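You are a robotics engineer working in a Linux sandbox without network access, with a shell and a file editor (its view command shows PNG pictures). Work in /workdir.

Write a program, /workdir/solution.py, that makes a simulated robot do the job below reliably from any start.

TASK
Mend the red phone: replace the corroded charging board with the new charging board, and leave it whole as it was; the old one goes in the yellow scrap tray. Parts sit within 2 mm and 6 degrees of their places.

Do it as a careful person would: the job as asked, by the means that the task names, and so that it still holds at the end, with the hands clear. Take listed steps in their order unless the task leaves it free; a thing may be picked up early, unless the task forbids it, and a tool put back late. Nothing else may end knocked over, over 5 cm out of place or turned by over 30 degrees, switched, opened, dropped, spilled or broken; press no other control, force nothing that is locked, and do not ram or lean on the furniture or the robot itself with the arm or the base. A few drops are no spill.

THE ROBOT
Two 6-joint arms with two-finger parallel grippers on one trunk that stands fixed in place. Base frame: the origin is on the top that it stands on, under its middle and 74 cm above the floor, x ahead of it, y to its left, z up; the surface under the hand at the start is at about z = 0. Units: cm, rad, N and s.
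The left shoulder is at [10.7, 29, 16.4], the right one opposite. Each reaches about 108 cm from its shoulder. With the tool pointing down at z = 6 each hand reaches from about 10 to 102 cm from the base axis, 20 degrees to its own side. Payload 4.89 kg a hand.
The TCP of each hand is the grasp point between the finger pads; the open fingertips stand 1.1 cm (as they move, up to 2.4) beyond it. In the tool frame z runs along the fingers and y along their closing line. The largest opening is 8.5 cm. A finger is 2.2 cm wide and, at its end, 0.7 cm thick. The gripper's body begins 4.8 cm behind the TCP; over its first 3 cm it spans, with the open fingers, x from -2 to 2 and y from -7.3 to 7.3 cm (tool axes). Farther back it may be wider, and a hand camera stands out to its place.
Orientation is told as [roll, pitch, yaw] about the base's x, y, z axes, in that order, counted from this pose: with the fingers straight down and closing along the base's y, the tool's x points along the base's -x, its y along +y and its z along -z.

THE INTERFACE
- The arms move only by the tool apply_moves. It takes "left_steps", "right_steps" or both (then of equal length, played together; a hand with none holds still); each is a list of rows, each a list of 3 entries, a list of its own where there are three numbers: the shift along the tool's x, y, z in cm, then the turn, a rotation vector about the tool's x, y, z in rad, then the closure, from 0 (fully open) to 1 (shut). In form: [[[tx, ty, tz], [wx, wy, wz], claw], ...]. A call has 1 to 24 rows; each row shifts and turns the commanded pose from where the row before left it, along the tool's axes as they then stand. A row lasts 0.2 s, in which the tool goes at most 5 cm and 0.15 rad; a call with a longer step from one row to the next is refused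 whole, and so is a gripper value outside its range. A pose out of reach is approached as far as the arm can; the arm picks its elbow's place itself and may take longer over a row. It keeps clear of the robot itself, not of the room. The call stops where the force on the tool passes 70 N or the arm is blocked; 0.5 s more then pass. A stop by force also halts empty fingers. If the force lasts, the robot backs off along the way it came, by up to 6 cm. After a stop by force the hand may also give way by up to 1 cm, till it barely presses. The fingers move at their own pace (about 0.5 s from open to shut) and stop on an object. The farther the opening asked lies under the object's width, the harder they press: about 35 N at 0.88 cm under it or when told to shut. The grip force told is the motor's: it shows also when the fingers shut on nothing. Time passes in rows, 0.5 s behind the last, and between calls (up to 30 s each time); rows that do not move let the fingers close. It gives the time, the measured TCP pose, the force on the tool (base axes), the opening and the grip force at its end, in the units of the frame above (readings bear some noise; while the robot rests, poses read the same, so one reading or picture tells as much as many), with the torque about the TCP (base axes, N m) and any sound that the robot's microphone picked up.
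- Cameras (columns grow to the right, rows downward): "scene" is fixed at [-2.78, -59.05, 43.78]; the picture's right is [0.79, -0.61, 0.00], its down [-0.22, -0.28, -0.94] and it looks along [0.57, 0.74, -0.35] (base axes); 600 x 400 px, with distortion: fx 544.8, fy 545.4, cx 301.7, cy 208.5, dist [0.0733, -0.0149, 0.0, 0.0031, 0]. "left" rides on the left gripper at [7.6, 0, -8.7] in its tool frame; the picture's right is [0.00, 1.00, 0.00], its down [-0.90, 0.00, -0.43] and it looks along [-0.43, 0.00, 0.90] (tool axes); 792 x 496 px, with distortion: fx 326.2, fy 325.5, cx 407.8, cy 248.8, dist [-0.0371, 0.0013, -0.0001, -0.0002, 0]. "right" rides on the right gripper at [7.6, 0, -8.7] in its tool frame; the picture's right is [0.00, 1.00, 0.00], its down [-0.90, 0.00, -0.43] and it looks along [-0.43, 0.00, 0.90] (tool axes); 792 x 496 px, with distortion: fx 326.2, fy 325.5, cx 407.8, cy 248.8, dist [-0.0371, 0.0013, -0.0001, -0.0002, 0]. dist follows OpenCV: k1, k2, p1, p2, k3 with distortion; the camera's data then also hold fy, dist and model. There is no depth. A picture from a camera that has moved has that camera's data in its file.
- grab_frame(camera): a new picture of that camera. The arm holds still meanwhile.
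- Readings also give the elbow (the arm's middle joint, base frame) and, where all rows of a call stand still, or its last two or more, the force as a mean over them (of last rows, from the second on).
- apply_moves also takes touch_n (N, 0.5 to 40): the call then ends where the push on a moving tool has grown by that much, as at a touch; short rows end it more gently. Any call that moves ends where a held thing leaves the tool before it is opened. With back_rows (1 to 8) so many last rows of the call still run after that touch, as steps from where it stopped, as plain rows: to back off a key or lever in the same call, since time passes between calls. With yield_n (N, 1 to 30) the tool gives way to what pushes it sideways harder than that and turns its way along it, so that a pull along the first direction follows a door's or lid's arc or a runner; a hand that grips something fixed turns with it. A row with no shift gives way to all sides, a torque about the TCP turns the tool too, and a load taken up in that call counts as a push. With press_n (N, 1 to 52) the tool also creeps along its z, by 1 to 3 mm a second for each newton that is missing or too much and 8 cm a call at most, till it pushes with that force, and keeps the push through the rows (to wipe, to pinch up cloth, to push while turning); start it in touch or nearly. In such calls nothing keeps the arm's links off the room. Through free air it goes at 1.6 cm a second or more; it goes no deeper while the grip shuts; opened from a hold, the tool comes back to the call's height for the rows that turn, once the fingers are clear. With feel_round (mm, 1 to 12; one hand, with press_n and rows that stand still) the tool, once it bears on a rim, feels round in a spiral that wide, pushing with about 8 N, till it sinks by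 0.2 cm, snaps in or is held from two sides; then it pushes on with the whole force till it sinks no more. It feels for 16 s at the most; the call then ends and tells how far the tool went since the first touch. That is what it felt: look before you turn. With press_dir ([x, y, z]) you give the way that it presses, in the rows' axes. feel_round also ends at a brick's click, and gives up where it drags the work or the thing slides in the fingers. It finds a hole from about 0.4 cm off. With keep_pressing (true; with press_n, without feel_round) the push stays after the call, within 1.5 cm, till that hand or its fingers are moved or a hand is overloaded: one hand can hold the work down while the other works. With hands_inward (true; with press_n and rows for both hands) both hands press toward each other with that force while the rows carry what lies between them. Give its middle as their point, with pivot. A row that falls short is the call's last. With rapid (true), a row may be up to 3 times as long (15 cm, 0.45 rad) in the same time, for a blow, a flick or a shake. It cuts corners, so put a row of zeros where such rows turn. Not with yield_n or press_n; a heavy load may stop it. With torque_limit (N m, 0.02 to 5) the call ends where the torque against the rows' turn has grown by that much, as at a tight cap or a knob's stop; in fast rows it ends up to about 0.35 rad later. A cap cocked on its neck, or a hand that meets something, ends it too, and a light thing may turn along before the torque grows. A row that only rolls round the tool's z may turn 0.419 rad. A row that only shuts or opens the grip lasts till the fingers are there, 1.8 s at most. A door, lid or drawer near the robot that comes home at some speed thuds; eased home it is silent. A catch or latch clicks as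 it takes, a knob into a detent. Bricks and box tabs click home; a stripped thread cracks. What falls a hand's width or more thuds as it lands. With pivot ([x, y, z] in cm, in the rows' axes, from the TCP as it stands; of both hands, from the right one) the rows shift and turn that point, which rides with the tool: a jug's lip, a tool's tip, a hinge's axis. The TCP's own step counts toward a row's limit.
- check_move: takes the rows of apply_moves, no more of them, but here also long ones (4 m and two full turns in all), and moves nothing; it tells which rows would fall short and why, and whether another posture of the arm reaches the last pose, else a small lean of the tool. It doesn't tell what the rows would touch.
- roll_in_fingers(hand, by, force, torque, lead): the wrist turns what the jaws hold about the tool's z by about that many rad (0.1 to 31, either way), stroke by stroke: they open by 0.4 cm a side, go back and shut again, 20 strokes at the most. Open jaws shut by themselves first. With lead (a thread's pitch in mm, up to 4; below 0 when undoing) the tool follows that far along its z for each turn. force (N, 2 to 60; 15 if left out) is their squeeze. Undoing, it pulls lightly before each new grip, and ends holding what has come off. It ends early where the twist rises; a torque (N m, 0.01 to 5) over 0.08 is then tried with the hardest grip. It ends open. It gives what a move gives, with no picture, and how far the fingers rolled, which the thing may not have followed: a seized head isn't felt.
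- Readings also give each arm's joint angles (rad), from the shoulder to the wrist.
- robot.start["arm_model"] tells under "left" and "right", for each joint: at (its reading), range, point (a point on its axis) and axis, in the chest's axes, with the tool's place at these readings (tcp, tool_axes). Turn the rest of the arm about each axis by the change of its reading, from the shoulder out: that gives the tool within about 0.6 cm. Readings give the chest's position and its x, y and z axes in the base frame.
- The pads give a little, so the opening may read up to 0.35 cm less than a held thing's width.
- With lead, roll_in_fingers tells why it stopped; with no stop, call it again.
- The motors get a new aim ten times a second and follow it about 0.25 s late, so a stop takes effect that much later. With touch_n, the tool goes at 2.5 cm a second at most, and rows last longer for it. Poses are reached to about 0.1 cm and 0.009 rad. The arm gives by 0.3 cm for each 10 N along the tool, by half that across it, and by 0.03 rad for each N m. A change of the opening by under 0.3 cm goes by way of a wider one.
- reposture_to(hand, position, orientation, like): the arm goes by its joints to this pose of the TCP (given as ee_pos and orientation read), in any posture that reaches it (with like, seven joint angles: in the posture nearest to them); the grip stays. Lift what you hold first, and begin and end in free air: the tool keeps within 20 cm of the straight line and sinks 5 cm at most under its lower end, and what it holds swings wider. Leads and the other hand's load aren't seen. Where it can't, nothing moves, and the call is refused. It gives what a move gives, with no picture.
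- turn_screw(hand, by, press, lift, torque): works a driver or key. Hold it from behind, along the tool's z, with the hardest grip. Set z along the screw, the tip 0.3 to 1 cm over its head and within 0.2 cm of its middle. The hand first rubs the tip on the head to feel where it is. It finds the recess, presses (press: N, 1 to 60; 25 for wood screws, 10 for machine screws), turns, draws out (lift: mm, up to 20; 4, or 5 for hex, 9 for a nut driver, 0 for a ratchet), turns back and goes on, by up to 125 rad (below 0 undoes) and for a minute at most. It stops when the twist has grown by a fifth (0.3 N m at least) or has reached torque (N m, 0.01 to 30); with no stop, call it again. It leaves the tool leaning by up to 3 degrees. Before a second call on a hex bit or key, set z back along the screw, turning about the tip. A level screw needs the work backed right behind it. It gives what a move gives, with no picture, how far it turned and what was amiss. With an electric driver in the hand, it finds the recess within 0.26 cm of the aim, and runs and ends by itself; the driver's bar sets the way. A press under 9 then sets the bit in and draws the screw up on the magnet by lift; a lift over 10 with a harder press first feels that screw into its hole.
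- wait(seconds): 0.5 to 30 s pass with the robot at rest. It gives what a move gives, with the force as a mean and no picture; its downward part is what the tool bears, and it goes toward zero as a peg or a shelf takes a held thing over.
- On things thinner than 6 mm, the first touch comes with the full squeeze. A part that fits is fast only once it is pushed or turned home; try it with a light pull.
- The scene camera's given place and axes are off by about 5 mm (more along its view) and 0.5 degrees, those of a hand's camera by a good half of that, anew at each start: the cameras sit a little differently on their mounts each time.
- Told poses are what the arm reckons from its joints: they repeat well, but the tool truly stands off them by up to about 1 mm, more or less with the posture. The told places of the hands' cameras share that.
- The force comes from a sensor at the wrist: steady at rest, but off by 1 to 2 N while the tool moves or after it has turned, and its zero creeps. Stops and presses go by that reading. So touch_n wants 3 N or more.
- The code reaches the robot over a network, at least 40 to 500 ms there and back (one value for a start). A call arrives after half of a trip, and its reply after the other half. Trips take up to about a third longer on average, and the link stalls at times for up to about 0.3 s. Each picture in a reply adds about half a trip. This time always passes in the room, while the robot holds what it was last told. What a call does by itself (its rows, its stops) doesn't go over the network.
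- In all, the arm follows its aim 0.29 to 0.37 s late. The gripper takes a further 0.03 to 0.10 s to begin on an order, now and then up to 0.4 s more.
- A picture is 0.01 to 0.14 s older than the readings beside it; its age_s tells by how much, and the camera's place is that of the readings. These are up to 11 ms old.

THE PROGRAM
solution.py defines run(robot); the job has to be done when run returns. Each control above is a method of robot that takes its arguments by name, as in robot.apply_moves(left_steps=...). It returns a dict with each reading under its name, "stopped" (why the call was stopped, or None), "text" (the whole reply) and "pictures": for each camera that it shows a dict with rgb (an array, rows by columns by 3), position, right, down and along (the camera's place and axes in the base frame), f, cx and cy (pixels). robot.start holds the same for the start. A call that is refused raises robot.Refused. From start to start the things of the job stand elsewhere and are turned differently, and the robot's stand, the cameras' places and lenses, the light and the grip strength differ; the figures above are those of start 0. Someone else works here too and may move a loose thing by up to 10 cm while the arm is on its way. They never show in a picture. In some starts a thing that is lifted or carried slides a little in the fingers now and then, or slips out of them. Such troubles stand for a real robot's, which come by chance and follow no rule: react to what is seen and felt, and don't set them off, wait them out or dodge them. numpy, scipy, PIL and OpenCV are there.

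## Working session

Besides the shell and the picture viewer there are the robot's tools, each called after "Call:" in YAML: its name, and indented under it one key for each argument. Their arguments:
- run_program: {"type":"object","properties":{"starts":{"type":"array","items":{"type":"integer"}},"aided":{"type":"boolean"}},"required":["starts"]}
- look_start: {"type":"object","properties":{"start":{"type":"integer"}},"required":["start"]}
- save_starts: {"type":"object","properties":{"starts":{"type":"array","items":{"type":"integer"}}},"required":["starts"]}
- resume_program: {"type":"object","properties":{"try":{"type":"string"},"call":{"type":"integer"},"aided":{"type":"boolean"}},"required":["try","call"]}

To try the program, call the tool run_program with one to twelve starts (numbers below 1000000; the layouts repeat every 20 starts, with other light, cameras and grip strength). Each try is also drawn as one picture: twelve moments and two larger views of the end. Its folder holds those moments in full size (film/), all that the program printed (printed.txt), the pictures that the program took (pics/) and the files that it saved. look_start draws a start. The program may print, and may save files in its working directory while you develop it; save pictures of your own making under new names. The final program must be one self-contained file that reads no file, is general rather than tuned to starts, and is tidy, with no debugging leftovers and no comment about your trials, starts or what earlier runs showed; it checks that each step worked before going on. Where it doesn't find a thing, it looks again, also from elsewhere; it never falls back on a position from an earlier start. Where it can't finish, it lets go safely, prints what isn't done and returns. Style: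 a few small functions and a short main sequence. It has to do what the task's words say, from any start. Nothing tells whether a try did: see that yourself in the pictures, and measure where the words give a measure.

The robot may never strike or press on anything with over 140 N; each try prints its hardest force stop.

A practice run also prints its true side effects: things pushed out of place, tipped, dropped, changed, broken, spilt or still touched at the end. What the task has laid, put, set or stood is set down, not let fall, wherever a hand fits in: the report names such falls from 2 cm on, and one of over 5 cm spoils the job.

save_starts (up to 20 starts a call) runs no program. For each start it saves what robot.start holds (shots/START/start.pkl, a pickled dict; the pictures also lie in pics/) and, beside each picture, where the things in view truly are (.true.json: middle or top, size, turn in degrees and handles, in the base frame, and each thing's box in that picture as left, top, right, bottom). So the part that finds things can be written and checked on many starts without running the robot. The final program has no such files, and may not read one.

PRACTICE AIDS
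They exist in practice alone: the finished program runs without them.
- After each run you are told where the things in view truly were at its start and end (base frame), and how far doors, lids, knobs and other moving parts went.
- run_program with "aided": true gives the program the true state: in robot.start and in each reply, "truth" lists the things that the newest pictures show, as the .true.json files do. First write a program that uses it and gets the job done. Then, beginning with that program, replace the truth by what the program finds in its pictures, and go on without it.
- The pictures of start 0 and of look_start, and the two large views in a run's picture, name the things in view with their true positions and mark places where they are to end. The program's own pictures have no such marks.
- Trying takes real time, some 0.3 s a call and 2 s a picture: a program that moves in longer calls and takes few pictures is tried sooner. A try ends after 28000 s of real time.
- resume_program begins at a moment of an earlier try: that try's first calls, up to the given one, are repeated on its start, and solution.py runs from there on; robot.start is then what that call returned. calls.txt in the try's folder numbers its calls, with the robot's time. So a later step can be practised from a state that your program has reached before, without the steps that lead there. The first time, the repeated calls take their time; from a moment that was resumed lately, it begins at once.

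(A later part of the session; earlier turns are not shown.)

```bash
cd /workdir; ls; ls dev; wc -l dev/main.py dev/dbg.py solution.py; cat dev/main.py
```

```text
dev
pics
runs
shots
solution.py
start0
ba.py
ba1.pkl
ba1.py
ba2.py
dbg.py
e1.py
e10.py
e11.py
e2.py
e3.py
e4.py
e5.py
e6.py
e7.py
e8.py
e9.py
leaf0.png
leaf1.png
leaf2.png
leaf3.png
leaf4.png
leaf5.png
lib.py
main.py
main_v1.py
new0.png
new1.png
o.png
o2.png
scenes0.png
scenes1.png
t1.py
t2.py
t3.py
t4.py
t5.py
t6.py
top0.png
top1.png
top2.png
v1.py
v2.py
vis.py
  785 dev/main.py
   61 dev/dbg.py
  846 solution.py
 1692 total
"""Mend the red phone: swap its corroded charging board for the new one.

One hand does the work. Its camera finds each part by fitting a model of the part's top face to
the pictures. The parts over the board are laid on the mat, and go back to where they were seen.

Lengths are in cm and poses are 4 x 4 matrices. A part's frame lies in the middle of its top face,
x across the phone, y toward the charging port, z up. The hand's frame lies at the TCP, x along
the closing line, y away from the camera, z up the fingers.
"""
import re
from contextlib import suppress

import cv2
import numpy as np
from numpy.linalg import inv, norm
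from scipy.spatial.transform import Rotation

MAT = 0.78          # height of the mat's face
CLEAR = 4.4         # height that clears all that lies on the mat while the phone is open
PLAY = 0.7          # how much wider than a part the fingers open
LEAN = 0.4          # how far the hand may lean to grip a part that lies aslant
SLOP = np.array([0.07, 0.07, 0.07, 0.008, 0.008, 0.008])        # how far off its aim the free hand may rest
BENCH = np.array([(22, -36), (46, 48)])                         # the corners of the area that is searched
TRIES = 8

TOOL_AXES = np.array([[0., -1, 0], [-1, 0, 0], [0, 0, -1]])     # hand axes <-> tool axes
CORNERS = np.array([(1, 1, 1), (1, -1, 1), (-1, 1, 1), (-1, -1, 1)])
MAT_RGB = np.array([63, 98, 73], np.float32)
COLOURS = {         # share of red, share of green, brightness
    'mat': (0.27, 0.42, 78), 'green': (0.23, 0.46, 68), 'red': (0.53, 0.24, 88),
    'yellow': (0.47, 0.375, 105), 'orange': (0.51, 0.33, 100), 'dark': (0.333, 0.333, 45),
    'silver': (0.333, 0.333, 135),
}

# How far a fit may shift and turn a pose: x, y, z, and about x, y, z.
FREE = (1, 1, 1, 0.1, 0.1, 0.2)
LEVEL = (1, 1, 0.5, 0.004, 0.004, 0.2)
SLIDING = (1, 1, 1e-4, 1e-5, 1e-5, 0.2)
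HELD = (0.1, 0.5, 0.3, 0.05, 0.01, 0.02)
MOUNT = (0.3, 0.3, 0.3, 0.006, 0.006, 0.006)


class Mishap(Exception):
    """A step did not work, and may be tried again."""


class Stuck(Exception):
    """The job cannot be finished."""


# ---------------------------------------------------------------- poses

def pose(x=0.0, y=0.0, z=0.0, roll=0.0, pitch=0.0, yaw=0.0):
    m = np.eye(4)
    m[:3, :3] = Rotation.from_euler('xyz', [roll, pitch, yaw]).as_matrix()
    m[:3, 3] = x, y, z
    return m


def numbers(m):
    return np.r_[m[:3, 3], Rotation.from_matrix(m[:3, :3]).as_euler('xyz')]


def between(a, b):
    """Pose b as seen from pose a, in six numbers."""
    return numbers(inv(a) @ b)


def tilt(m):
    return np.arccos(min(m[2, 2], 1))


def upright(m, lean=0.0):
    """A pose turned about its origin till it leans by no more than an angle."""
    axis, turned = np.cross(m[:3, 2], (0, 0, 1)), m.copy()
    back = Rotation.from_rotvec(max(tilt(m) - lean, 0) * axis / (norm(axis) + 1e-12))
    turned[:3, :3] = back.as_matrix() @ m[:3, :3]
    return turned


def raised(m, dz):
    return pose(z=dz) @ m


def placed(m, points):
    return np.asarray(points) @ m[:3, :3].T + m[:3, 3]


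def fingertip(gap):
    """How far the fingertips stand beyond the TCP at an opening."""
    return np.sqrt(5.749 ** 2 - (gap / 2 - 0.55) ** 2) - 3.3


# ---------------------------------------------------------------- the parts

class Patch:
    """A rectangle of one colour on a part's top; a disc if only one half size is given."""

    def __init__(self, colour, x, y, half_x, half_y=None, z=0.0, sharp=True):
        self.colour, self.middle, self.sharp = colour, np.array([x, y, z]), sharp
        self.round, self.half = half_y is None, np.array([half_x, half_y or half_x])

    def covers(self, points, margin):
        d = abs(points - self.middle)[:, :2]
        return norm(d, axis=1) < self.half[0] + margin if self.round else (d < self.half + margin).all(1)

    def rim(self):
        """Rows of x, y, z and the angle of the outward normal."""
        if self.round:
            a = np.linspace(0, 2 * np.pi, int(np.clip(20 * self.half[0], 8, 28)), endpoint=False)
            rows = np.c_[self.half * np.c_[np.cos(a), np.sin(a)], 0 * a, a]
        else:
            xs, ys = (np.linspace(0.13 - h, h - 0.13, int(np.clip(6 * h, 3, 14))) for h in self.half)
            rows = np.array([(s * self.half[0], y, 0, np.arctan2(0, s)) for s in (1, -1) for y in ys]
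                            + [(x, s * self.half[1], 0, s * np.pi / 2) for s in (1, -1) for x in xs])
        return rows + np.r_[self.middle, 0]

    def inside(self):
        xs, ys = (np.linspace(-h, h, int(np.clip(2.5 * h, 1, 5)) + 2)[1:-1] for h in self.half)
        points = self.middle + [(x, y, 0) for x in xs for y in ys]
        return points[self.covers(points, -0.1)]


class Part:
    """A thing's looks and build, and what is known of where it is.

    patches: its top face, later patches lying over earlier ones. height: from top to underside.
    seat: its y and z in the holder's frame. entry: how far it goes down over its pins or rim.
    grips: the y, turn and width of the grip for fitting it, and of one for when that is blocked.
    depth: how far under its top the fingertips go. presses: the y and z where it is pressed home.
    """

    def __init__(self, name, patches, height, seat=None, entry=None, grips=(), depth=None,
                 presses=((0, 0),), two_way=False, corroded=None):
        self.name, self.height, self.entry, self.grips, self.depth = name, height, entry, grips, depth
        self.presses, self.two_way, self.corroded = presses, two_way, corroded
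        self.place = seat and pose(0, *seat)
        self.half = np.max([abs(p.middle[:2]) + p.half for p in patches], axis=0)
        self.pose, self.known, self.missed_grips = None, False, 0

        def open_to_view(rows, index):
            for patch in patches[index + 1:]:
                rows = rows[~patch.covers(rows[:, :3], 0.12)]
            return rows

        rims = [(p.colour, open_to_view(p.rim(), i)) for i, p in enumerate(patches) if p.sharp]
        rows = np.vstack([r for _, r in rims])
        self.rim, self.facing = rows[:, :3], rows[:, 3]
        self.rim_colours = np.vstack([np.tile(COLOURS[c], (len(r), 1)) for c, r in rims])
        spots = [(p.colour, open_to_view(p.inside(), i)) for i, p in enumerate(patches) if p.colour]
        self.spots = {c: np.vstack([s for k, s in spots if k == c]) for c, s in spots if len(s)}

    def fingertips(self, choice=0):
        """Where the fingertips go for a grip, in the part's frame, and the width there."""
        y, turn, width = self.grips[choice % 2]
        return pose(0, y, -self.depth, yaw=turn + np.pi * (choice // 2)), width

    def best_grip(self):
        """The grip whose closing line lies more nearly level; after a missed grip, the next one."""
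        usual, other = (abs((self.pose @ self.fingertips(i)[0])[2, 0]) for i in (0, 1))
        return int(usual > other + 0.15) + self.missed_grips


def pair(colour, x, *rest):
    return [Patch(colour, x, *rest), Patch(colour, -x, *rest)]


def charging_board(name, marks, corroded):
    patches = [Patch('green', 0, 0, 2.6, 1.4), Patch('dark', 0, -0.9, 0.475, 0.28),
               *pair('yellow', 1.7, -0.745, 0.312, 0.365), *marks]
    return Part(name, patches, 0.4, (6.1, 1.39), 1.0, ((0, 0, 5.2), (0, -np.pi / 2, 2.8)), 0.38, corroded=corroded)


def make_parts():
    """The phone's holder, the parts that lie over the board from the top down, the boards and the tray."""
    across = -np.pi / 2
    holder = Part('phone holder', [Patch('silver', 0, 0, 5.78, 10.97), Patch(None, 0, 0, 4.4, 10, sharp=False),
                                   *pair('silver', 5.2, 0, 0.3, 10, 0, False)], 1.0, two_way=True)
    shell = Part('back shell', [Patch('red', 0, 0, 3.89, 8.07), Patch('dark', 0, 0.45, 1.2, 3, z=0.6, sharp=False),
                                Patch('dark', 2.33, -6.58, 0.48), Patch('dark', 0.84, -6.58, 0.48)],
                 1.65, (0, 2.32), 1.3, ((0.4, 0, 2.0), (0.4, across, 6.0)), -0.15, presses=((0.4, 1.25),))
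    coil = Part('coil', [Patch('dark', 0, 0, 2.84, 3.5), Patch('orange', 0, 0, 1.995), Patch('dark', 0, 0, 0.79)],
                1.0, (0.4, 1.96), 1.0, ((0, 0, 5.7), (0, across, 7.0)), 0.8, two_way=True)
    cover = Part('connector cover', [Patch('silver', 0, 0, 2.195, 0.9), *pair('dark', 1.6, 0, 0.205)],
                 0.7, (-4.7, 2.07), 0.6, ((0.2, 0, 4.4), (0, across, 1.8)), 0.6, two_way=True)
    speaker = Part('speaker', [Patch('dark', 0, 0, 2.79, 1.55), Patch('silver', 0, 0.48, 0.855, 0.74)],
                   0.7, (6.05, 2.03), 0.6, ((0, 0, 5.6), (0, across, 3.1)), 0.6)
    flex = Part('flex strip', [Patch('orange', 0, 0, 0.61, 4.6, z=-0.42), Patch('silver', 0, 4.89, 0.625, 0.49),
                               Patch('silver', 0, -4.89, 0.625, 0.49)],
                0.8, (0.265, 1.85), 0.3, ((4.85, 0, 1.28), (-4.85, 0, 1.28)), 0.42,
                presses=((4.89, 0), (-4.89, 0)), two_way=True)
    old = charging_board('corroded board', [Patch(None, 0, 0.5, 2.4, 0.01, sharp=False)], True)
    new = charging_board('new board', [*pair('dark', 1.9, 0.5, 0.19), Patch('silver', 0, 1.085, 0.4, 0.28)], False)
    tray = Part('scrap tray', [Patch('yellow', 0, 0, 6, 4.5)], 2.2, two_way=True)
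    return holder, [shell, coil, cover, speaker, flex], old, new, tray


# ---------------------------------------------------------------- seeing

def likeness(rgb, colour):
    """From 0 to 1: how much each pixel looks like a colour of COLOURS."""
    red, green, bright = np.moveaxis(np.asarray(colour, np.float32), -1, 0)
    total = rgb.sum(-1) + 12
    off = (((rgb[..., 0] + 4) / total - red) / 0.06) ** 2 + (((rgb[..., 1] + 4) / total - green) / 0.045) ** 2
    return np.exp(-0.5 * (off + (np.log(np.maximum(total, 1) / 3 / bright) / 0.5) ** 2))


def camera_pose(picture):
    m = np.eye(4)
    m[:3] = np.c_[picture['right'], picture['down'], picture['along'], picture['position']]
    return m


class View:
    """A picture of the hand's camera, its colours balanced on the green mat."""

    def __init__(self, hand, picture):
        self.hand, self.picture = hand, picture
        self.at, self.gap, self.held, self.hold = hand.pose, hand.gap, hand.held, hand.hold
        rgb = cv2.GaussianBlur(picture['rgb'].astype(np.float32), (0, 0), 0.7)
        r, g, b = np.moveaxis(rgb, -1, 0)
        green = (g > 0.6 * (r + b)) & (g > 1.1 * r) & (g > 35)
        self.rgb = rgb * (MAT_RGB / np.median(rgb[green], axis=0) if green.mean() > 0.02 else 1)

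    def pixels(self, points, tweak=np.eye(4)):
        p = self.picture
        x, y, z = np.moveaxis(placed(inv(self.at @ self.hand.mount @ tweak), points), -1, 0)
        x, y = (np.clip(c / np.maximum(z, 0.1), -2, 2) for c in (x, y))
        k1, k2, p1, p2, k3 = p['dist']
        r = x * x + y * y
        bend = 1 + r * (k1 + r * (k2 + r * k3))
        u = x * bend + 2 * p1 * x * y + p2 * (r + 2 * x * x)
        v = y * bend + 2 * p2 * x * y + p1 * (r + 2 * y * y)
        return np.stack([p['f'] * u + p['cx'], p['fy'] * v + p['cy']], -1)

    def colours(self, pixels):
        return cv2.remap(self.rgb, pixels.astype(np.float32), None, cv2.INTER_LINEAR)

    def sees(self, points):
        """Which points are in the picture, and neither behind the fingers nor under what they hold."""
        pixels, eye = self.pixels(points), self.hand.mount[:3, 3]
        framed = ((pixels > 4) & (pixels < np.array(self.rgb.shape[1::-1]) - (5, 30))).all(-1)
        x, y, z = np.moveaxis(placed(inv(self.at), points) - eye, -1, 0)
        y, z = np.maximum(y, 1e-3), np.minimum(z, -1e-3)
        enters = (-1.25 - eye[1]) / y
        leaves = np.minimum(np.minimum((1.1 - eye[1]) / y, (-fingertip(self.gap) - 0.1 - eye[2]) / z), 1)
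        seen = framed & ((leaves < enters) | (abs(eye[0] + x * leaves) < self.gap / 2 - 0.1))
        if self.held:
            eye, points = placed(inv(self.hold), eye), placed(inv(self.at @ self.hold), points)
            crossing = eye + (points - eye) * eye[2] / (eye[2] - points[..., 2:])
            seen &= (points[..., 2] > -2) | (abs(crossing[..., :2]) > self.held.half + 0.3).any(-1)
        return seen

    def from_above(self, frame, radius, scale):
        """The x-y plane of a frame as a square picture, black where it is not seen."""
        steps = np.arange(-int(radius * scale), int(radius * scale) + 1) / scale
        x, y = np.meshgrid(steps, steps, indexing='ij')
        points = placed(frame, np.stack([x, y, 0 * x], -1))
        return self.colours(self.pixels(points)) * self.sees(points)[..., None], steps

    def edges(self, part, at, reach):
        """For each point of a part's rim: the likeliest edge within reach pixels, its normal, its weight."""
        points = placed(at, part.rim)
        outward = np.c_[np.cos(part.facing), np.sin(part.facing), 0 * part.facing]
        pixels = self.pixels(points)
        along = self.pixels(placed(at, part.rim + 0.01 * np.cross((0, 0, 1), outward))) - pixels
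        along /= norm(along, axis=1, keepdims=True) + 1e-9
        normal = along[:, ::-1] * (-1, 1)
        s = np.arange(-reach - 2, reach + 2.1, 0.25)
        line = pixels[:, None] + s[:, None] * normal[:, None]
        rgb = np.mean([self.colours(line + side * along[:, None]) for side in (-1.5, -0.5, 0.5, 1.5)], axis=0)
        step, s = norm(rgb[:, 10:-6] - rgb[:, 6:-10], axis=2), s[8:-8]
        step = cv2.GaussianBlur(step, (5, 1), 1)
        like = likeness(rgb, part.rim_colours[:, None])
        peak = (step >= np.roll(step, 1, 1)) & (step > np.roll(step, -1, 1)) & (abs(s) < reach)
        merit = peak * np.sqrt(step) * (0.15 + like[:, :-16] * (1 - 0.6 * like[:, 16:])) * np.exp(-(s / reach) ** 2)
        i, k = np.arange(len(points)), np.clip(merit.argmax(1), 1, len(s) - 2)
        a, b, c = step[i, k - 1], step[i, k], step[i, k + 1]
        shift = s[k] + np.clip(0.125 * (a - c) / np.minimum(a - 2 * b + c, -1e-6), -0.2, 0.2)
        weight = np.clip((b - 2) / 8, 0, 1) * peak.any(1) * self.sees(points)
        return pixels + shift[:, None] * normal, normal, weight

    def shows(self, part, at):
        """From 0 to 1: how well the picture agrees with the part lying at a pose."""
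        seen = self.sees(placed(at, part.rim))
        if seen.mean() < 0.3:
            return 0.0
        marks, _, weight = self.edges(part, at, 3)
        on_edge = weight * np.exp(-0.5 * norm(marks - self.pixels(placed(at, part.rim)), axis=1) ** 2)
        colours = [self.match(placed(at, spots), colour) for colour, spots in part.spots.items()]
        if part.corroded is not None and part.corroded != self.shows_corrosion(at):
< truncated lines 346-486 >
..., count, 24))

    def go(self, goal, gap=None, step=3.5):
        """A move through free air."""
        stopped = self.move(goal, gap, step)
        self.aim = self.pose @ pose(*np.clip(between(self.pose, self.aim), -SLOP, SLOP))
        if stopped or norm(between(self.pose, goal)[:3]) > 1.5:
            raise Mishap('the arm did not get there')

    def settle(self, goal):
        """Goes to a pose as closely as the motors can."""
        for _ in range(3):
            self.go(goal, step=1.5)
            off = between(self.pose, goal)
            if abs(off[:2]).max() < 0.06 and norm(off[3:]) < 0.02:
                return
            self.aim = self.aim @ pose(*(-0.5 * off[:2]))
        if norm(off[:3]) > 0.2 or norm(off[3:]) > 0.05:
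            raise Mishap('the arm cannot take up that pose')

    def feel_down(self, goal, beyond, force):
        """Creeps to a pose and a little beyond, till it touches. Tells how far above the pose it ends."""
        self.move(goal @ pose(z=-beyond), step=0.11, touch_n=force)
        return between(goal, self.pose)[2]

    def press(self, force):
        self.send([(self.aim, self.claw)] * 4, press_n=force)

    def fingers(self, *gaps):
        self.send([(self.aim, 1 - gap / 8.5) for gap in gaps])

    def at_height(self, at, height, gap=None):
        """A pose shifted up or down till the lowest of the fingertips and what they hold is at a height."""
        gap = self.gap if gap is None else gap
        corners = CORNERS * (gap / 2 + 0.7, 1.1, -fingertip(gap))
        if self.held:
            corners = np.vstack([corners, placed(self.hold, CORNERS * (*self.held.half, -self.held.height))])
        return raised(at, height - placed(at, corners)[:, 2].min())

    def rise(self):
        """Goes straight up till it clears the things on the mat."""
        goal = self.at_height(self.aim, CLEAR if self.held else CLEAR + 1.5)
        if goal[2, 3] > self.aim[2, 3] + 0.15:
            self.go(goal, step=0.5 if self.held else 1.2)

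    def grip(self, part, width):
        self.fingers(width + 0.3, width - 0.1, width - 1.0)
        if abs(self.gap - width) > 0.6:
            self.fingers(width + PLAY)
            raise Mishap('the fingers did not close on it')
        self.held, self.hold, self.width = part, inv(self.pose) @ part.pose, width

    def release(self):
        self.held = None
        self.fingers(self.width + PLAY)
        self.rise()

    def look(self):
        self.note(self.robot.wait(seconds=0.5))
        return View(self, self.robot.grab_frame(camera=self.side)['pictures'][self.side])

    def stand_over(self, point, height, yaw, back):
        """Brings the camera to a height over the mat, behind a point by a share of that height."""
        eye = pose(*point, MAT + height, yaw=yaw) @ pose(y=-back * height)
        self.go(eye @ pose(*-self.mount[:3, 3]), gap=8.5, step=4.5)


# ---------------------------------------------------------------- finding

def lookouts(centre):
    """Points and turns to search from: first at a point, then all over the bench."""
    xs, ys = np.linspace(*BENCH[:, 0], 5)[1::2], np.linspace(*BENCH[:, 1], 6)
    grid = sorted(((x, y) for x in xs for y in ys), key=lambda p: norm(centre - p))
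    return [(p, yaw) for points in ([centre], grid[:4], grid[4:]) for yaw in (0, -np.pi / 2) for p in points]


def sight(hand, part, point, yaw):
    """Searches one wide view for a part. Gives its pose and two close views that bear it out, or None."""
    hand.stand_over(np.clip(point, *BENCH), 28, yaw, 0.35)
    view = hand.look()
    rough = best_fit(part, search(view, part, point, 20), [view], FREE)
    if rough is None:
        return None
    views = []
    for back in (0.45, 0.05):
        hand.stand_over(np.clip(rough[:2, 3], *BENCH), 17 + 0.6 * norm(part.half), yaw, back)
        views.append(hand.look())
    exact = best_fit(part, [rough] + aslant(rough) + search(views[1], part, rough[:2, 3], 2), views, FREE)
    return None if exact is None else (exact, views)


def locate(hand, part):
    """Searches for a part, from where it was last thought to be outward. Gives close views of it."""
    for point, yaw in lookouts(part.pose[:2, 3]):
        found = None
        with suppress(Mishap):
            found = sight(hand, part, point, yaw)
        if found:
            at, views = found
            if part.two_way and at[:3, 0] @ part.pose[:3, 0] < 0:
                at = at @ pose(yaw=np.pi)
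            part.pose, part.known = upright(at) if tilt(at) < 0.06 else at, True
            return views
    raise Stuck(f'the {part.name} is nowhere to be seen')


def find(hand, part):
    """A part's pose, searched for if it is not known."""
    if not part.known:
        locate(hand, part)
    return part.pose


def confirm(hand, part, slack=LEVEL, least=0.4):
    """Measures anew a part that should be close to where it is thought to be. Gives the view."""
    view = hand.look()
    found = best_fit(part, around(part.pose), [view], slack, least)
    part.known = found is not None
    if not part.known:
        raise Mishap(f'the {part.name} is not where it was expected')
    part.pose = found
    return view


# ---------------------------------------------------------------- handling

def pick(hand, part):
    """Grips a part by its sides and lifts it clear. Gives the pose in which it lay."""
    tips, width = part.fingertips(part.best_grip())
    gap = width + PLAY

    def grasp():
        return upright(part.pose @ tips, LEAN) @ pose(z=fingertip(gap))

    hand.go(hand.at_height(grasp(), max(CLEAR + 0.3, part.pose[2, 3] + 1.2), gap), gap)
    confirm(hand, part)
    goal, part.known = grasp(), False
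    part.missed_grips += 1
    hand.settle(goal @ pose(z=max(part.depth, 0) + 0.3 + 2 * tilt(part.pose)))
    short = hand.feel_down(goal, 0.2, 4)
    if short > max(part.depth - 0.25, 0.15):
        raise Mishap('the fingers came down on something')
    hand.move(goal @ pose(z=max(short, -0.05) + 0.07 + fingertip(width) - fingertip(gap)))
    confirm(hand, part)
    lay, part.known = part.pose, False
    hand.grip(part, width)
    part.missed_grips = 0
    hand.rise()
    return lay


def carry(hand, target):
    """Takes the held part to above a pose, as low as clears everything."""
    hand.go(hand.at_height(target @ inv(hand.hold), CLEAR), step=3)


def set_down(hand, spot):
    """Lowers the held part till it touches the surface at a spot, lets go and looks how it lies."""
    part, goal = hand.held, hand.at_height(spot @ inv(hand.hold), spot[2, 3])
    if not hand.move(raised(goal, 0.5), step=0.5, touch_n=5):
        hand.move(raised(goal, -1), step=0.12, touch_n=4)
    hand.release()
    part.pose = spot @ pose(z=part.height)
    confirm(hand, part)


def measure_hold(hand):
    """Looks how the held part lies in the fingers, and whether it can be fitted like that."""
    part, view = hand.held, hand.look()
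    slid = [pose(0, y, z, roll) for y in (0, -0.3, 0.3) for z in (0, -0.25) for roll in (0, -0.1, 0.1)]
    found = best_fit(part, [view.at @ s @ hand.hold for s in slid], [view], HELD)
    if found is None:
        raise Mishap('it is not seen in the fingers as it was taken')
    hand.hold = inv(view.at) @ found
    _, y, z, *turn = between(part.fingertips()[0], inv(hand.hold) @ pose(z=-fingertip(hand.gap)))
    if abs(y) > 0.5 or norm(turn) > 0.15 or z - 1.1 * abs(turn[0]) < -0.6 * part.entry:
        raise Mishap('it lies askew in the fingers')


def lower_into(hand, seat):
    """Lowers the held part over its pins, trying a little to each side where it stands on them."""
    part, hand.snapped = hand.held, False
    for x, y in ((0, 0), (0, -0.11), (0, 0.11), (0.11, 0), (-0.11, 0)):
        measure_hold(hand)
        goal = seat @ pose(x, y) @ inv(hand.hold)
        hand.settle(raised(goal, part.entry + 0.3))
        short = hand.feel_down(goal, 0.4, 6)
        if short < -0.3:
            raise Mishap('its seat is not there')
        if short < 0.6 * part.entry:
            return hand.snapped or hand.press(12)
        hand.rise()
    raise Mishap('it does not go into its seat')


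def press_home(hand, part):
    """Presses on a part with the shut fingertips."""
    for y, z in part.presses:
        goal = part.pose @ pose(0, y, z + fingertip(0))
        hand.go(hand.at_height(goal, max(CLEAR, goal[2, 3] - 1.2), 0), gap=0)
        hand.go(raised(goal, 0.6), step=1)
        hand.feel_down(goal, 0.3, 5)
        hand.press(14)
        hand.rise()


def check_seat(hand, part):
    """Sees that a part lies flat in its seat; all but the board must have been heard to snap in."""
    seat = part.pose
    hand.go(hand.at_height(seat @ part.fingertips()[0], seat[2, 3] + 3, 8.5), gap=8.5)
    confirm(hand, part, FREE)
    off = abs(between(seat, part.pose))
    part.known = norm(off[:2]) < 0.35 and off[2] + off[3:5] @ part.half[::-1] < 0.4
    if not part.known or not (hand.snapped or part.corroded is False):
        raise Mishap('it does not sit home')


# ---------------------------------------------------------------- the job

class Job:
    def __init__(self, hand):
        self.hand, self.overview = hand, None
        self.holder, self.stack, self.old, self.new, self.tray = make_parts()

    def steps(self):
        return ([(self.find_phone, self.stack[0]), (self.look_for, self.new), (self.look_for, self.tray)]
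                + [(self.take_out, part) for part in self.stack] + [(self.scrap, self.old)]
                + [(self.put_in, part) for part in [self.new] + self.stack[::-1]] + [(self.check_tray, self.old)])

    def persist(self, step, part):
        """Does a step; after a mishap, lays down what the hand holds and does it again."""
        for _ in range(TRIES):
            try:
                self.hand.rise()
                if self.hand.held:
                    self.park()
                return step(part)
            except Mishap as mishap:
                print(f'{part.name}: {mishap}')
        raise Stuck(f'the {part.name} gave trouble {TRIES} times')

    def find_phone(self, shell):
        """Finds the closed phone, and measures on it how the camera sits on its mount."""
        hand, shell.pose = self.hand, pose(*BENCH.mean(0))
        views = locate(hand, shell)
        phone = upright(shell.pose)
        phone[2, 3] = MAT + self.holder.height + shell.place[2, 3]
        for spot in (pose(0, 0, 6, yaw=-1.5), pose(0, 1, 7, roll=0.3), pose(0, 1, 6, yaw=0.9), pose(0, 2, 5)):
            hand.go(phone @ spot)
            views.append(hand.look())
        for reaches in ((12, 8), (6, 4), (3, 2), (2,)):
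            phone, tweak = fit(shell, phone, views, SLIDING + MOUNT, reaches)
            hand.mount = hand.mount @ tweak
        if min(view.shows(shell, phone) for view in views) < 0.4:
            raise Mishap('the views of the phone do not agree')
        self.holder.pose, self.holder.known, shell.pose = phone @ inv(shell.place), True, None

    def look_for(self, part):
        part.pose = pose(BENCH[:, 0].mean(), self.holder.pose[1, 3] - 25, yaw=-1)
        locate(self.hand, part)

    def survey(self):
        """Measures the holder, which slides easily, from a height that also shows the mat round it."""
        at = upright(find(self.hand, self.holder))
        at[2, 3] = MAT + self.holder.height
        self.holder.pose = at
        self.hand.stand_over(at[:2, 3], 30, numbers(at)[5], 0.25)
        self.overview = confirm(self.hand, self.holder, SLIDING, 0.7)

    def lift(self, part):
        """Picks a part up. If it has not been touched before, its seat is noted."""
        self.survey()
        if part.pose is None:
            part.pose = self.holder.pose @ part.place
            part.place = upright(inv(self.holder.pose) @ pick(self.hand, part))
        else:
            find(self.hand, part)
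            pick(self.hand, part)

    def park(self):
        """Lays the held part on the nearest spot of bare mat with room for it and the fingers."""
        part, scale, mat = self.hand.held, 3, raised(self.holder.pose, -self.holder.height)
        image, steps = self.overview.from_above(mat, 36, scale)
        bare = (likeness(cv2.medianBlur(image, 3), COLOURS['mat']) > 0.4).astype(np.uint8)
        room = np.maximum(part.half + 1.0, (part.grips[0][2] / 2 + 1.6, 0))
        free = cv2.erode(bare, np.ones(2 * np.rint(room * scale).astype(int) + 1), borderValue=0)
        if not free.any():
            raise Stuck(f'there is no room on the mat for the {part.name}')
        spots = steps[np.argwhere(free)]
        spot = mat @ pose(*spots[norm(spots - between(mat, part.pose)[:2], axis=1).argmin()])
        carry(self.hand, spot)
        set_down(self.hand, spot)

    def take_out(self, part):
        if part.pose is None or tilt(find(self.hand, part)) > 0.06 or part.pose[2, 3] > MAT + part.height + 0.35:
            self.lift(part)
            self.park()

    def in_tray(self, board):
        off = between(find(self.hand, self.tray), find(self.hand, board))
        return (abs(off[:2]) < self.tray.half - 1).all() and off[2] < -0.9 and tilt(board.pose) < 0.25

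    def scrap(self, board):
        if board.pose is not None and self.in_tray(board):
            return
        find(self.hand, self.tray)
        self.lift(board)
        carry(self.hand, upright(self.tray.pose))
        confirm(self.hand, self.tray)
        set_down(self.hand, upright(self.tray.pose) @ pose(z=-1.8))
        if not self.in_tray(board):
            raise Mishap('it does not lie in the tray')

    def put_in(self, part):
        self.lift(part)
        speaker = self.stack[3]
        seat = self.holder.pose @ (speaker.place @ pose(0, 0.05, -0.64) if part is self.new else part.place)
        carry(self.hand, seat)
        lower_into(self.hand, seat)
        self.hand.release()
        part.pose = seat
        if len(part.presses) > 1 or not self.hand.snapped:
            press_home(self.hand, part)
        check_seat(self.hand, part)

    def check_tray(self, board):
        self.tray.known = board.known = False
        self.scrap(board)


def let_go(hand):
    """Sets down what the hand still holds, right where it is, and takes the hand clear."""
    with suppress(Mishap):
        if hand.held:
            hand.move(hand.at_height(hand.aim, -0.3), step=0.2, touch_n=4)
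            hand.release()
    hand.move(raised(hand.aim, 25 - hand.aim[2, 3]))


def run(robot):
    hand, idle = Hand(robot, 'right'), Hand(robot, 'left')
    idle.move(raised(idle.pose, 42 - idle.pose[2, 3]), step=4.5)
    idle.move(pose(36, 60, 45, yaw=-np.pi / 2), step=4.5)
    job = Job(hand)
    steps = job.steps()
    try:
        while steps:
            job.persist(*steps[0])
            del steps[0]
    except (Stuck, robot.Refused) as trouble:
        print(f'Stopped: {trouble}. Not done:')
        for step, part in steps:
            print(f'  {step.__name__.replace("_", " ")} ({part.name})')
    let_go(hand)
```

```bash
cd /workdir; cat dev/dbg.py; cat dev/t3.py
```

```text
# ================= practice logging (not part of the program)
import pickle as _pk, time as _tm, sys as _sys
np.set_printoptions(precision=3, suppress=True, linewidth=200)
_S = {'n': 0, 't': 0, 'truth': {}}
_TN = {'back shell': 'red back shell', 'coil': 'grey charging coil', 'connector cover': 'silver connector cover', 'speaker': 'black speaker module', 'flex strip': 'brown flex strip', 'corroded board': 'corroded charging board', 'new board': 'new charging board', 'scrap tray': 'yellow scrap tray', 'phone holder': 'clamped phone'}
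_LOG = open('log.txt', 'w', buffering=1)
def _log(*a): print(*a, file=_LOG)
_print = print
def print(*a, file=None):
    _print(*a, file=file)
    if file is None: _print('!!', *a, file=_LOG)
def _who(k=2):
    f = _sys._getframe(k); out = []
    while f and f.f_code.co_name != 'persist' and len(out) < 7:
        n = f.f_code.co_name
        if not n.startswith(('<', '_')) and n not in ('send', 'move', 'run', 'look', 'lift', 'find', 'stand_over'): out.append(n)
        f = f.f_back
    return '/'.join(out[::-1])
class _Robot:
    def __init__(s, r): s.r, s.start, s.Refused, s.k = r, r.start, r.Refused, 0
    def apply_moves(s, **kw):
        r = s.r.apply_moves(**kw); s.k += 1; d = 'left' if 'left_steps' in kw else 'right'; _S['t'] = r['t']
        _log(f"  #{s.k} {r['t']:.1f} {_who()} n={len(kw[d+'_steps'])}", r[d+'_ee_pos'], r[d+'_orientation'], 'F', r[d+'_wrist_force'], 'gap', r[d+'_finger_gap'], r[d+'_gripper_force'], r.get('heard') or '', (r['stopped'] or '').replace('the force on the tool changed by as much as', 'TOUCH')[:90].split('TOUCH')[0] + ('TOUCH' if 'changed by' in (r['stopped'] or '') else ''))
        return r
    def wait(s, **kw):
        r = s.r.wait(**kw); s.k += 1
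        if r.get('heard') or r.get('stopped'): _log(f'  #{s.k} wait', r.get('heard'), r.get('stopped'))
        return r
    def grab_frame(s, **kw):
        r = s.r.grab_frame(**kw); s.k += 1; _S['truth'] = {t['name']: t for t in r.get('truth', [])}
        return r
_look = Hand.look
def _look2(self):
    v = _look(self); _S['n'] += 1; v.n = _S['n']
    p = dict(v.picture); p['rgb'] = cv2.imencode('.png', p['rgb'])[1]
    _pk.dump({'pic': p, 'gap': v.gap, 'mount': self.mount, 'at': v.at, 'held': v.held and v.held.name, 'hold': v.hold, 'who': _who(), 'truth': _S['truth']}, open(f'v{v.n:03d}.pkl', 'wb'))
    return v
Hand.look = _look2
_best = best_fit
def best_fit(part, guesses, views, slack, least=0.4):
    t0 = _tm.time(); at = _best(part, guesses, views, slack, least); t = _S['truth'].get(_TN.get(part.name))
    _pk.dump({'part': part.name, 'guesses': guesses, 'views': [v.n for v in views], 'slack': slack, 'at': at, 'who': _who(), 'mount': views[0].hand.mount}, open(f'f{views[-1].n:03d}.pkl', 'wb'))
    _log(f' FIT v{views[-1].n} {part.name} {_who()}', *(['NONE'] if at is None else (numbers(at), [round(float(v.shows(part, at)), 2) for v in views], 'hand', between(views[-1].at, at)[:4])), *(('TRUE', t['centre'], t['yaw'], t['tilt']) if t else ()), f'{_tm.time()-t0:.1f}s')
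    return at
_persist = Job.persist
def _persist2(self, step, part):
    _log(f"== {step.__name__} {part.name} t={_S['t']}")
    r = _persist(self, step, part)
    if step.__name__ == 'find_phone': _log('MOUNT', numbers(self.hand.mount), 'holder', numbers(self.holder.pose))
    if step.__name__ in ('take_out', 'scrap'): _log('PLACE', part.name, numbers(part.place))
    return r
Job.persist = _persist2
_feel = Hand.feel_down
def _feel2(self, goal, beyond, force):
    a = between(goal, self.pose); r = _feel(self, goal, beyond, force); _log('   FEEL from', a, 'to', between(goal, self.pose)[:3]); return r
Hand.feel_down = _feel2
_run = run
def run(robot):
    _run(_Robot(robot)); print('END t', _S['t'])
import sys,pickle,time,types,glob,os; sys.path.insert(0,'dev')
from main import *
np.set_printoptions(precision=3, suppress=True, linewidth=200)
holder,stack,old,new,tray=make_parts(); parts={p.name:p for p in stack+[holder,old,new,tray]}
def load(run,n,mount=None):
    d=pickle.load(open(f'runs/{run}/v{n:03d}.pkl','rb')); p=dict(d['pic']); p['rgb']=cv2.imdecode(p['rgb'],1)
    at=d['at'] if 'at' in d else camera_pose(p)@inv(d['told'])
    h=types.SimpleNamespace(gap=d['gap'],pose=at,mount=d['mount'] if mount is None else mount,held=parts.get(d.get('held')),hold=d.get('hold'))
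    v=View(h,p); v.who=d['who']; v.truth=d['truth']; v.n=n
    return v
def show(v): return np.ascontiguousarray((255*np.clip(v.rgb/255.,0,1)**0.66).astype(np.uint8)[:,:,::-1])
def sheet(items,cols=2,name='dev/o.png',scale=1.0):
    ims=[]
    for run,n in items:
        v=load(run,n); im=show(v)
        f=f'runs/{run}/f{n:03d}.pkl'
        if os.path.exists(f):
            d=pickle.load(open(f,'rb'))
            if d['at'] is not None and d['part'] in parts:
                for p in v.pixels(placed(d['at'],parts[d['part']].rim)): cv2.circle(im,tuple(np.rint(p).astype(int).tolist()),0,(255,0,255),-1)
        im=np.ascontiguousarray(im[::-1,::-1]); cv2.putText(im,f'{run} v{n}',(5,20),0,0.6,(0,255,255),2); ims.append(cv2.resize(im,None,fx=scale,fy=scale,interpolation=cv2.INTER_AREA))
    while len(ims)%cols: ims.append(0*ims[0])
    cv2.imwrite(name,np.vstack([np.hstack(ims[i:i+cols]) for i in range(0,len(ims),cols)]))
```

```bash
cd /workdir; sed -n 255,425p dev/main.py
```

```text
        """The x-y plane of a frame as a square picture, black where it is not seen."""
        steps = np.arange(-int(radius * scale), int(radius * scale) + 1) / scale
        x, y = np.meshgrid(steps, steps, indexing='ij')
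        points = placed(frame, np.stack([x, y, 0 * x], -1))
        return self.colours(self.pixels(points)) * self.sees(points)[..., None], steps

    def edges(self, part, at, reach):
        """For each point of a part's rim: the likeliest edge within reach pixels, its normal, its weight."""
        points = placed(at, part.rim)
        outward = np.c_[np.cos(part.facing), np.sin(part.facing), 0 * part.facing]
        pixels = self.pixels(points)
        along = self.pixels(placed(at, part.rim + 0.01 * np.cross((0, 0, 1), outward))) - pixels
        along /= norm(along, axis=1, keepdims=True) + 1e-9
        normal = along[:, ::-1] * (-1, 1)
        s = np.arange(-reach - 2, reach + 2.1, 0.25)
        line = pixels[:, None] + s[:, None] * normal[:, None]
        rgb = np.mean([self.colours(line + side * along[:, None]) for side in (-1.5, -0.5, 0.5, 1.5)], axis=0)
        step, s = norm(rgb[:, 10:-6] - rgb[:, 6:-10], axis=2), s[8:-8]
        step = cv2.GaussianBlur(step, (5, 1), 1)
        like = likeness(rgb, part.rim_colours[:, None])
        peak = (step >= np.roll(step, 1, 1)) & (step > np.roll(step, -1, 1)) & (abs(s) < reach)
        merit = peak * np.sqrt(step) * (0.15 + like[:, :-16] * (1 - 0.6 * like[:, 16:])) * np.exp(-(s / reach) ** 2)
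        i, k = np.arange(len(points)), np.clip(merit.argmax(1), 1, len(s) - 2)
        a, b, c = step[i, k - 1], step[i, k], step[i, k + 1]
        shift = s[k] + np.clip(0.125 * (a - c) / np.minimum(a - 2 * b + c, -1e-6), -0.2, 0.2)
        weight = np.clip((b - 2) / 8, 0, 1) * peak.any(1) * self.sees(points)
        return pixels + shift[:, None] * normal, normal, weight

    def shows(self, part, at):
        """From 0 to 1: how well the picture agrees with the part lying at a pose."""
        seen = self.sees(placed(at, part.rim))
        if seen.mean() < 0.3:
            return 0.0
        marks, _, weight = self.edges(part, at, 3)
        on_edge = weight * np.exp(-0.5 * norm(marks - self.pixels(placed(at, part.rim)), axis=1) ** 2)
        colours = [self.match(placed(at, spots), colour) for colour, spots in part.spots.items()]
        if part.corroded is not None and part.corroded != self.shows_corrosion(at):
            return 0.0
        return on_edge[seen].mean() * np.mean(colours) ** 0.5

    def match(self, points, colour):
        seen = points[self.sees(points)]
        return likeness(self.colours(self.pixels(seen[None])), COLOURS[colour]).mean() if len(seen) else 0.7

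    def shows_corrosion(self, at):
        """Whether a board is spotted to both sides of its port, where a sound one is plain green."""
        points = np.array([(s * x, y, 0) for s in (1, -1) for x in np.linspace(0.65, 1.45, 6)
                           for y in np.linspace(0.6, 1.2, 5)])
        rgb = self.colours(self.pixels(placed(at, points)[None]))[0]
        return bool(np.mean(rgb[:, 0] > 0.86 * rgb[:, 1]) > 0.5)


def fit(part, start, views, slack, reaches=(9, 6, 4, 3, 2, 2)):
    """Moves a pose till the part's rim lies on the edges in the views.

    With twelve slacks, the last six let the camera move on its mount. Gives both poses.
    """
    x, firm = np.zeros(len(slack)), 1 / np.square(slack)

    def misses(x):
        points = placed(start @ pose(*x[:6]), part.rim)
        return np.concatenate([((view.pixels(points, pose(*x[6:])) - marks) * normal).sum(1)
                               for view, (marks, normal, _) in zip(views, found)])

    for reach in reaches:
        found = [view.edges(part, start @ pose(*x[:6]), reach) for view in views]
        slopes = np.array([misses(x + 1e-4 * e) - misses(x) for e in np.eye(len(x))]) / 1e-4
        for softness in (reach / 2, reach / 3, reach / 4):
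            miss = misses(x)
            weight = np.concatenate([w for _, _, w in found]) / (1 + (miss / softness) ** 2)
            x -= np.linalg.solve(slopes * weight @ slopes.T + np.diag(firm), slopes @ (weight * miss) + firm * x)
    return start @ pose(*x[:6]), pose(*x[6:])


def best_fit(part, guesses, views, slack, least=0.4):
    """The fit that the views bear out best, or None if they bear out none."""
    fits = [fit(part, guess, views, slack)[0] for guess in guesses]
    merits = [min(view.shows(part, at) for view in views) for at in fits]
    if not fits or max(merits) < least:
        return None
    return fits[int(np.argmax(merits))]


def around(at, shift=0.25):
    """A pose and some neighbours of it, to start fits from."""
    return [at] + [at @ pose(*(shift * s * e)) for e in np.eye(3)[:2] for s in (1, -1)]


def aslant(at):
    """Some tilted neighbours of a pose, to start fits from."""
    return [at @ pose(0, 0, 0, *(0.45 * s * e)) for e in np.eye(2) for s in (1, -1)]


def edge_maps(image, count=12):
    """For so many directions of the normal: how near each pixel is to such an edge."""
    smooth = cv2.GaussianBlur(image, (0, 0), 0.6)
    dx, dy = cv2.Sobel(smooth, -1, 0, 1) / 8, cv2.Sobel(smooth, -1, 1, 0) / 8
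    seen = cv2.erode(image.any(-1).astype(np.float32), np.ones((5, 5)))
    size = np.sqrt((dx * dx + dy * dy).sum(-1)) + 1e-3
    maps = [(norm(dx * np.cos(a) + dy * np.sin(a), axis=-1) / size) ** 8 * np.clip(size / 8, 0, 1) * seen
            for a in np.arange(count) * np.pi / count]
    return [cv2.GaussianBlur(m.astype(np.float32), (0, 0), 0.8) for m in maps]


def search(view, part, centre, radius):
    """Rough poses for a part that lies within a radius of a point, the likeliest first."""
    size = norm(part.half)
    scale = min(6, 32 / size)
    pad, found = int(size * scale) + 1, []

    def mean_at(maps, points, yaw):
        cells = np.rint(placed(pose(yaw=yaw), points)[:, :2] * scale).astype(int) + pad
        return sum(m[i:i + len(m) - 2 * pad, j:j + len(m) - 2 * pad] for m, (i, j) in zip(maps, cells)) / len(cells)

    for z in MAT + part.height + np.array([0, 1, 2, 3]):
        image, steps = view.from_above(pose(*centre, z), radius + size, scale)
        edges, steps = edge_maps(image), steps[pad:-pad]
        colours = {c: likeness(image, COLOURS[c]) for c in part.spots}
        best, best_yaw = np.zeros((2, len(steps), len(steps)), np.float32)
        for yaw in np.arange(0, np.pi if part.two_way else 2 * np.pi, 1.8 / (size * scale)):
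            bins = np.rint((part.facing + yaw) / np.pi * len(edges)).astype(int) % len(edges)
            score = mean_at([edges[b] for b in bins], part.rim, yaw)
            for colour, spots in part.spots.items():
                score *= (0.05 + mean_at([colours[colour]] * len(spots), spots, yaw)) ** (1 / len(colours))
            best_yaw[score > best] = yaw
            best = np.maximum(best, score)
        peaks = best * (best == cv2.dilate(best, np.ones((9, 9))))
        for i, j in zip(*np.unravel_index(np.argsort(-peaks, axis=None)[:3], peaks.shape)):
            found.append((peaks[i, j], pose(centre[0] + steps[i], centre[1] + steps[j], z, yaw=best_yaw[i, j])))
    level = [at for _, at in sorted(found, key=lambda f: -f[0])[:8]]
    return level + [at for best in level[:3] for at in aslant(best)]


# ---------------------------------------------------------------- the hand

class Hand:
    def __init__(self, robot, side):
        self.robot, self.side = robot, side
        self.held = self.hold = None        # the part in the fingers, and its pose in the hand's frame
        self.claw, self.width, self.snapped = 0.0, 0.0, False
        self.note(robot.start, resting=True)
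        self.mount = inv(self.pose) @ camera_pose(robot.start['pictures'][side])

    def note(self, reply, resting=False):
        """Takes in a reply's readings and sounds. Tells whether the call was stopped."""
        self.pose = pose(*reply[self.side + '_ee_pos'], *reply[self.side + '_orientation']) @ pose(yaw=-np.pi / 2)
        self.gap, self.wrist = reply[self.side + '_finger_gap'], reply[self.side + '_joint angles'][-1]
        stopped = reply.get('stopped') or ''
        if stopped or resting:
            self.aim = self.pose
        for sound in re.findall('snap|pop', str(reply.get('heard'))):
            self.snapped = sound == 'snap'
        if self.held:
            self.held.pose = self.pose @ self.hold
            if self.gap < self.width - 0.7 or 'left the tool' in stopped:
                self.held = None
                raise Mishap('it slipped out of the fingers')
        return bool(stopped)

    def send(self, path, **options):
        """Plays a list of poses, each with a closure. Tells whether the call was stopped."""
        rows = []
        for goal, claw in path:
            step, self.aim, self.claw = inv(self.aim) @ goal, goal, claw
            turn = Rotation.from_matrix(step[:3, :3]).as_rotvec()
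            rows.append([(TOOL_AXES @ step[:3, 3]).tolist(), (TOOL_AXES @ turn).tolist(), float(claw)])
        return self.note(self.robot.apply_moves(**{self.side + '_steps': rows}, **options), 'press_n' in options)

    def move(self, goal, gap=None, step=3.5, **options):
        """Goes straight to a pose, making a large turn the way the wrist can. Tells whether it was stopped."""
        start, claw = numbers(self.aim), self.claw if gap is None else 1 - gap / 8.5
```

Call:
run_program:
  starts: [1]
  aided: true

```text
start 1: the program ran to its end; ended at 109 s after 87 calls; force stops 0; side effects: none; picture: runs/015_start1/film.png
truly, at the start (base frame, cm): new charging board middle [22.8, -14.5, 1.7], turned -90.0 degrees; red back shell middle [33.8, 8.5, 3.9], turned -90.0 degrees; fix scrap top [35.2, -13.8, 1.2], turned -175.0 degrees; phone repair leaflet middle [59.6, 9.2, 13.3], turned -91.0 degrees; yellow scrap tray middle [35.2, -13.8, 1.9], turned -175.0 degrees; clamped phone middle [33.8, 8.5, 2.3], turned -90.0 degrees; green repair board middle [31.8, 8.5, 0.8], turned -90.0 degrees
truly, at the end (base frame, cm): new charging board middle [22.8, -14.5, 1.7], turned -90.0 degrees; brown flex strip middle [33.8, 8.8, 3.3], turned -90.0 degrees; black speaker module middle [33.8, 14.6, 3.6], turned -90.0 degrees; silver connector cover middle [33.8, 3.8, 3.6], turned -90.0 degrees; grey charging coil middle [27.7, 25.6, 2.2], turned -90.0 degrees; red back shell middle [33.8, 29.8, 2.3], turned -90.0 degrees; corroded charging board middle [33.8, 14.6, 3.0], turned -90.0 degrees; fix scrap top [35.2, -13.8, 1.2], turned -175.0 degrees; green repair board middle [31.8, 8.5, 0.8], turned -90.0 degrees; clamped phone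 middle [33.8, 8.5, 2.3], turned -90.0 degrees; phone repair leaflet middle [59.6, 9.2, 13.3], turned -91.0 degrees; yellow scrap tray middle [35.2, -13.8, 1.9], turned -175.0 degrees
coil: the arm did not get there
coil: the arm did not get there
coil: the arm did not get there
coil: the arm did not get there
coil: the arm did not get there
coil: the arm did not get there
coil: the arm did not get there
coil: the arm did not get there
Stopped: the coil gave trouble 8 times. Not done:
  take out (coil)
  take out (connector cover)
  take out (speaker)
  take out (flex strip)
  scrap (corroded board)
  put in (new board)
  put in (flex strip)
  put in (speaker)
  put in (connector cover)
  put in (coil)
  put in (back shell)
  check tray (corroded board)
END t 108.9
```

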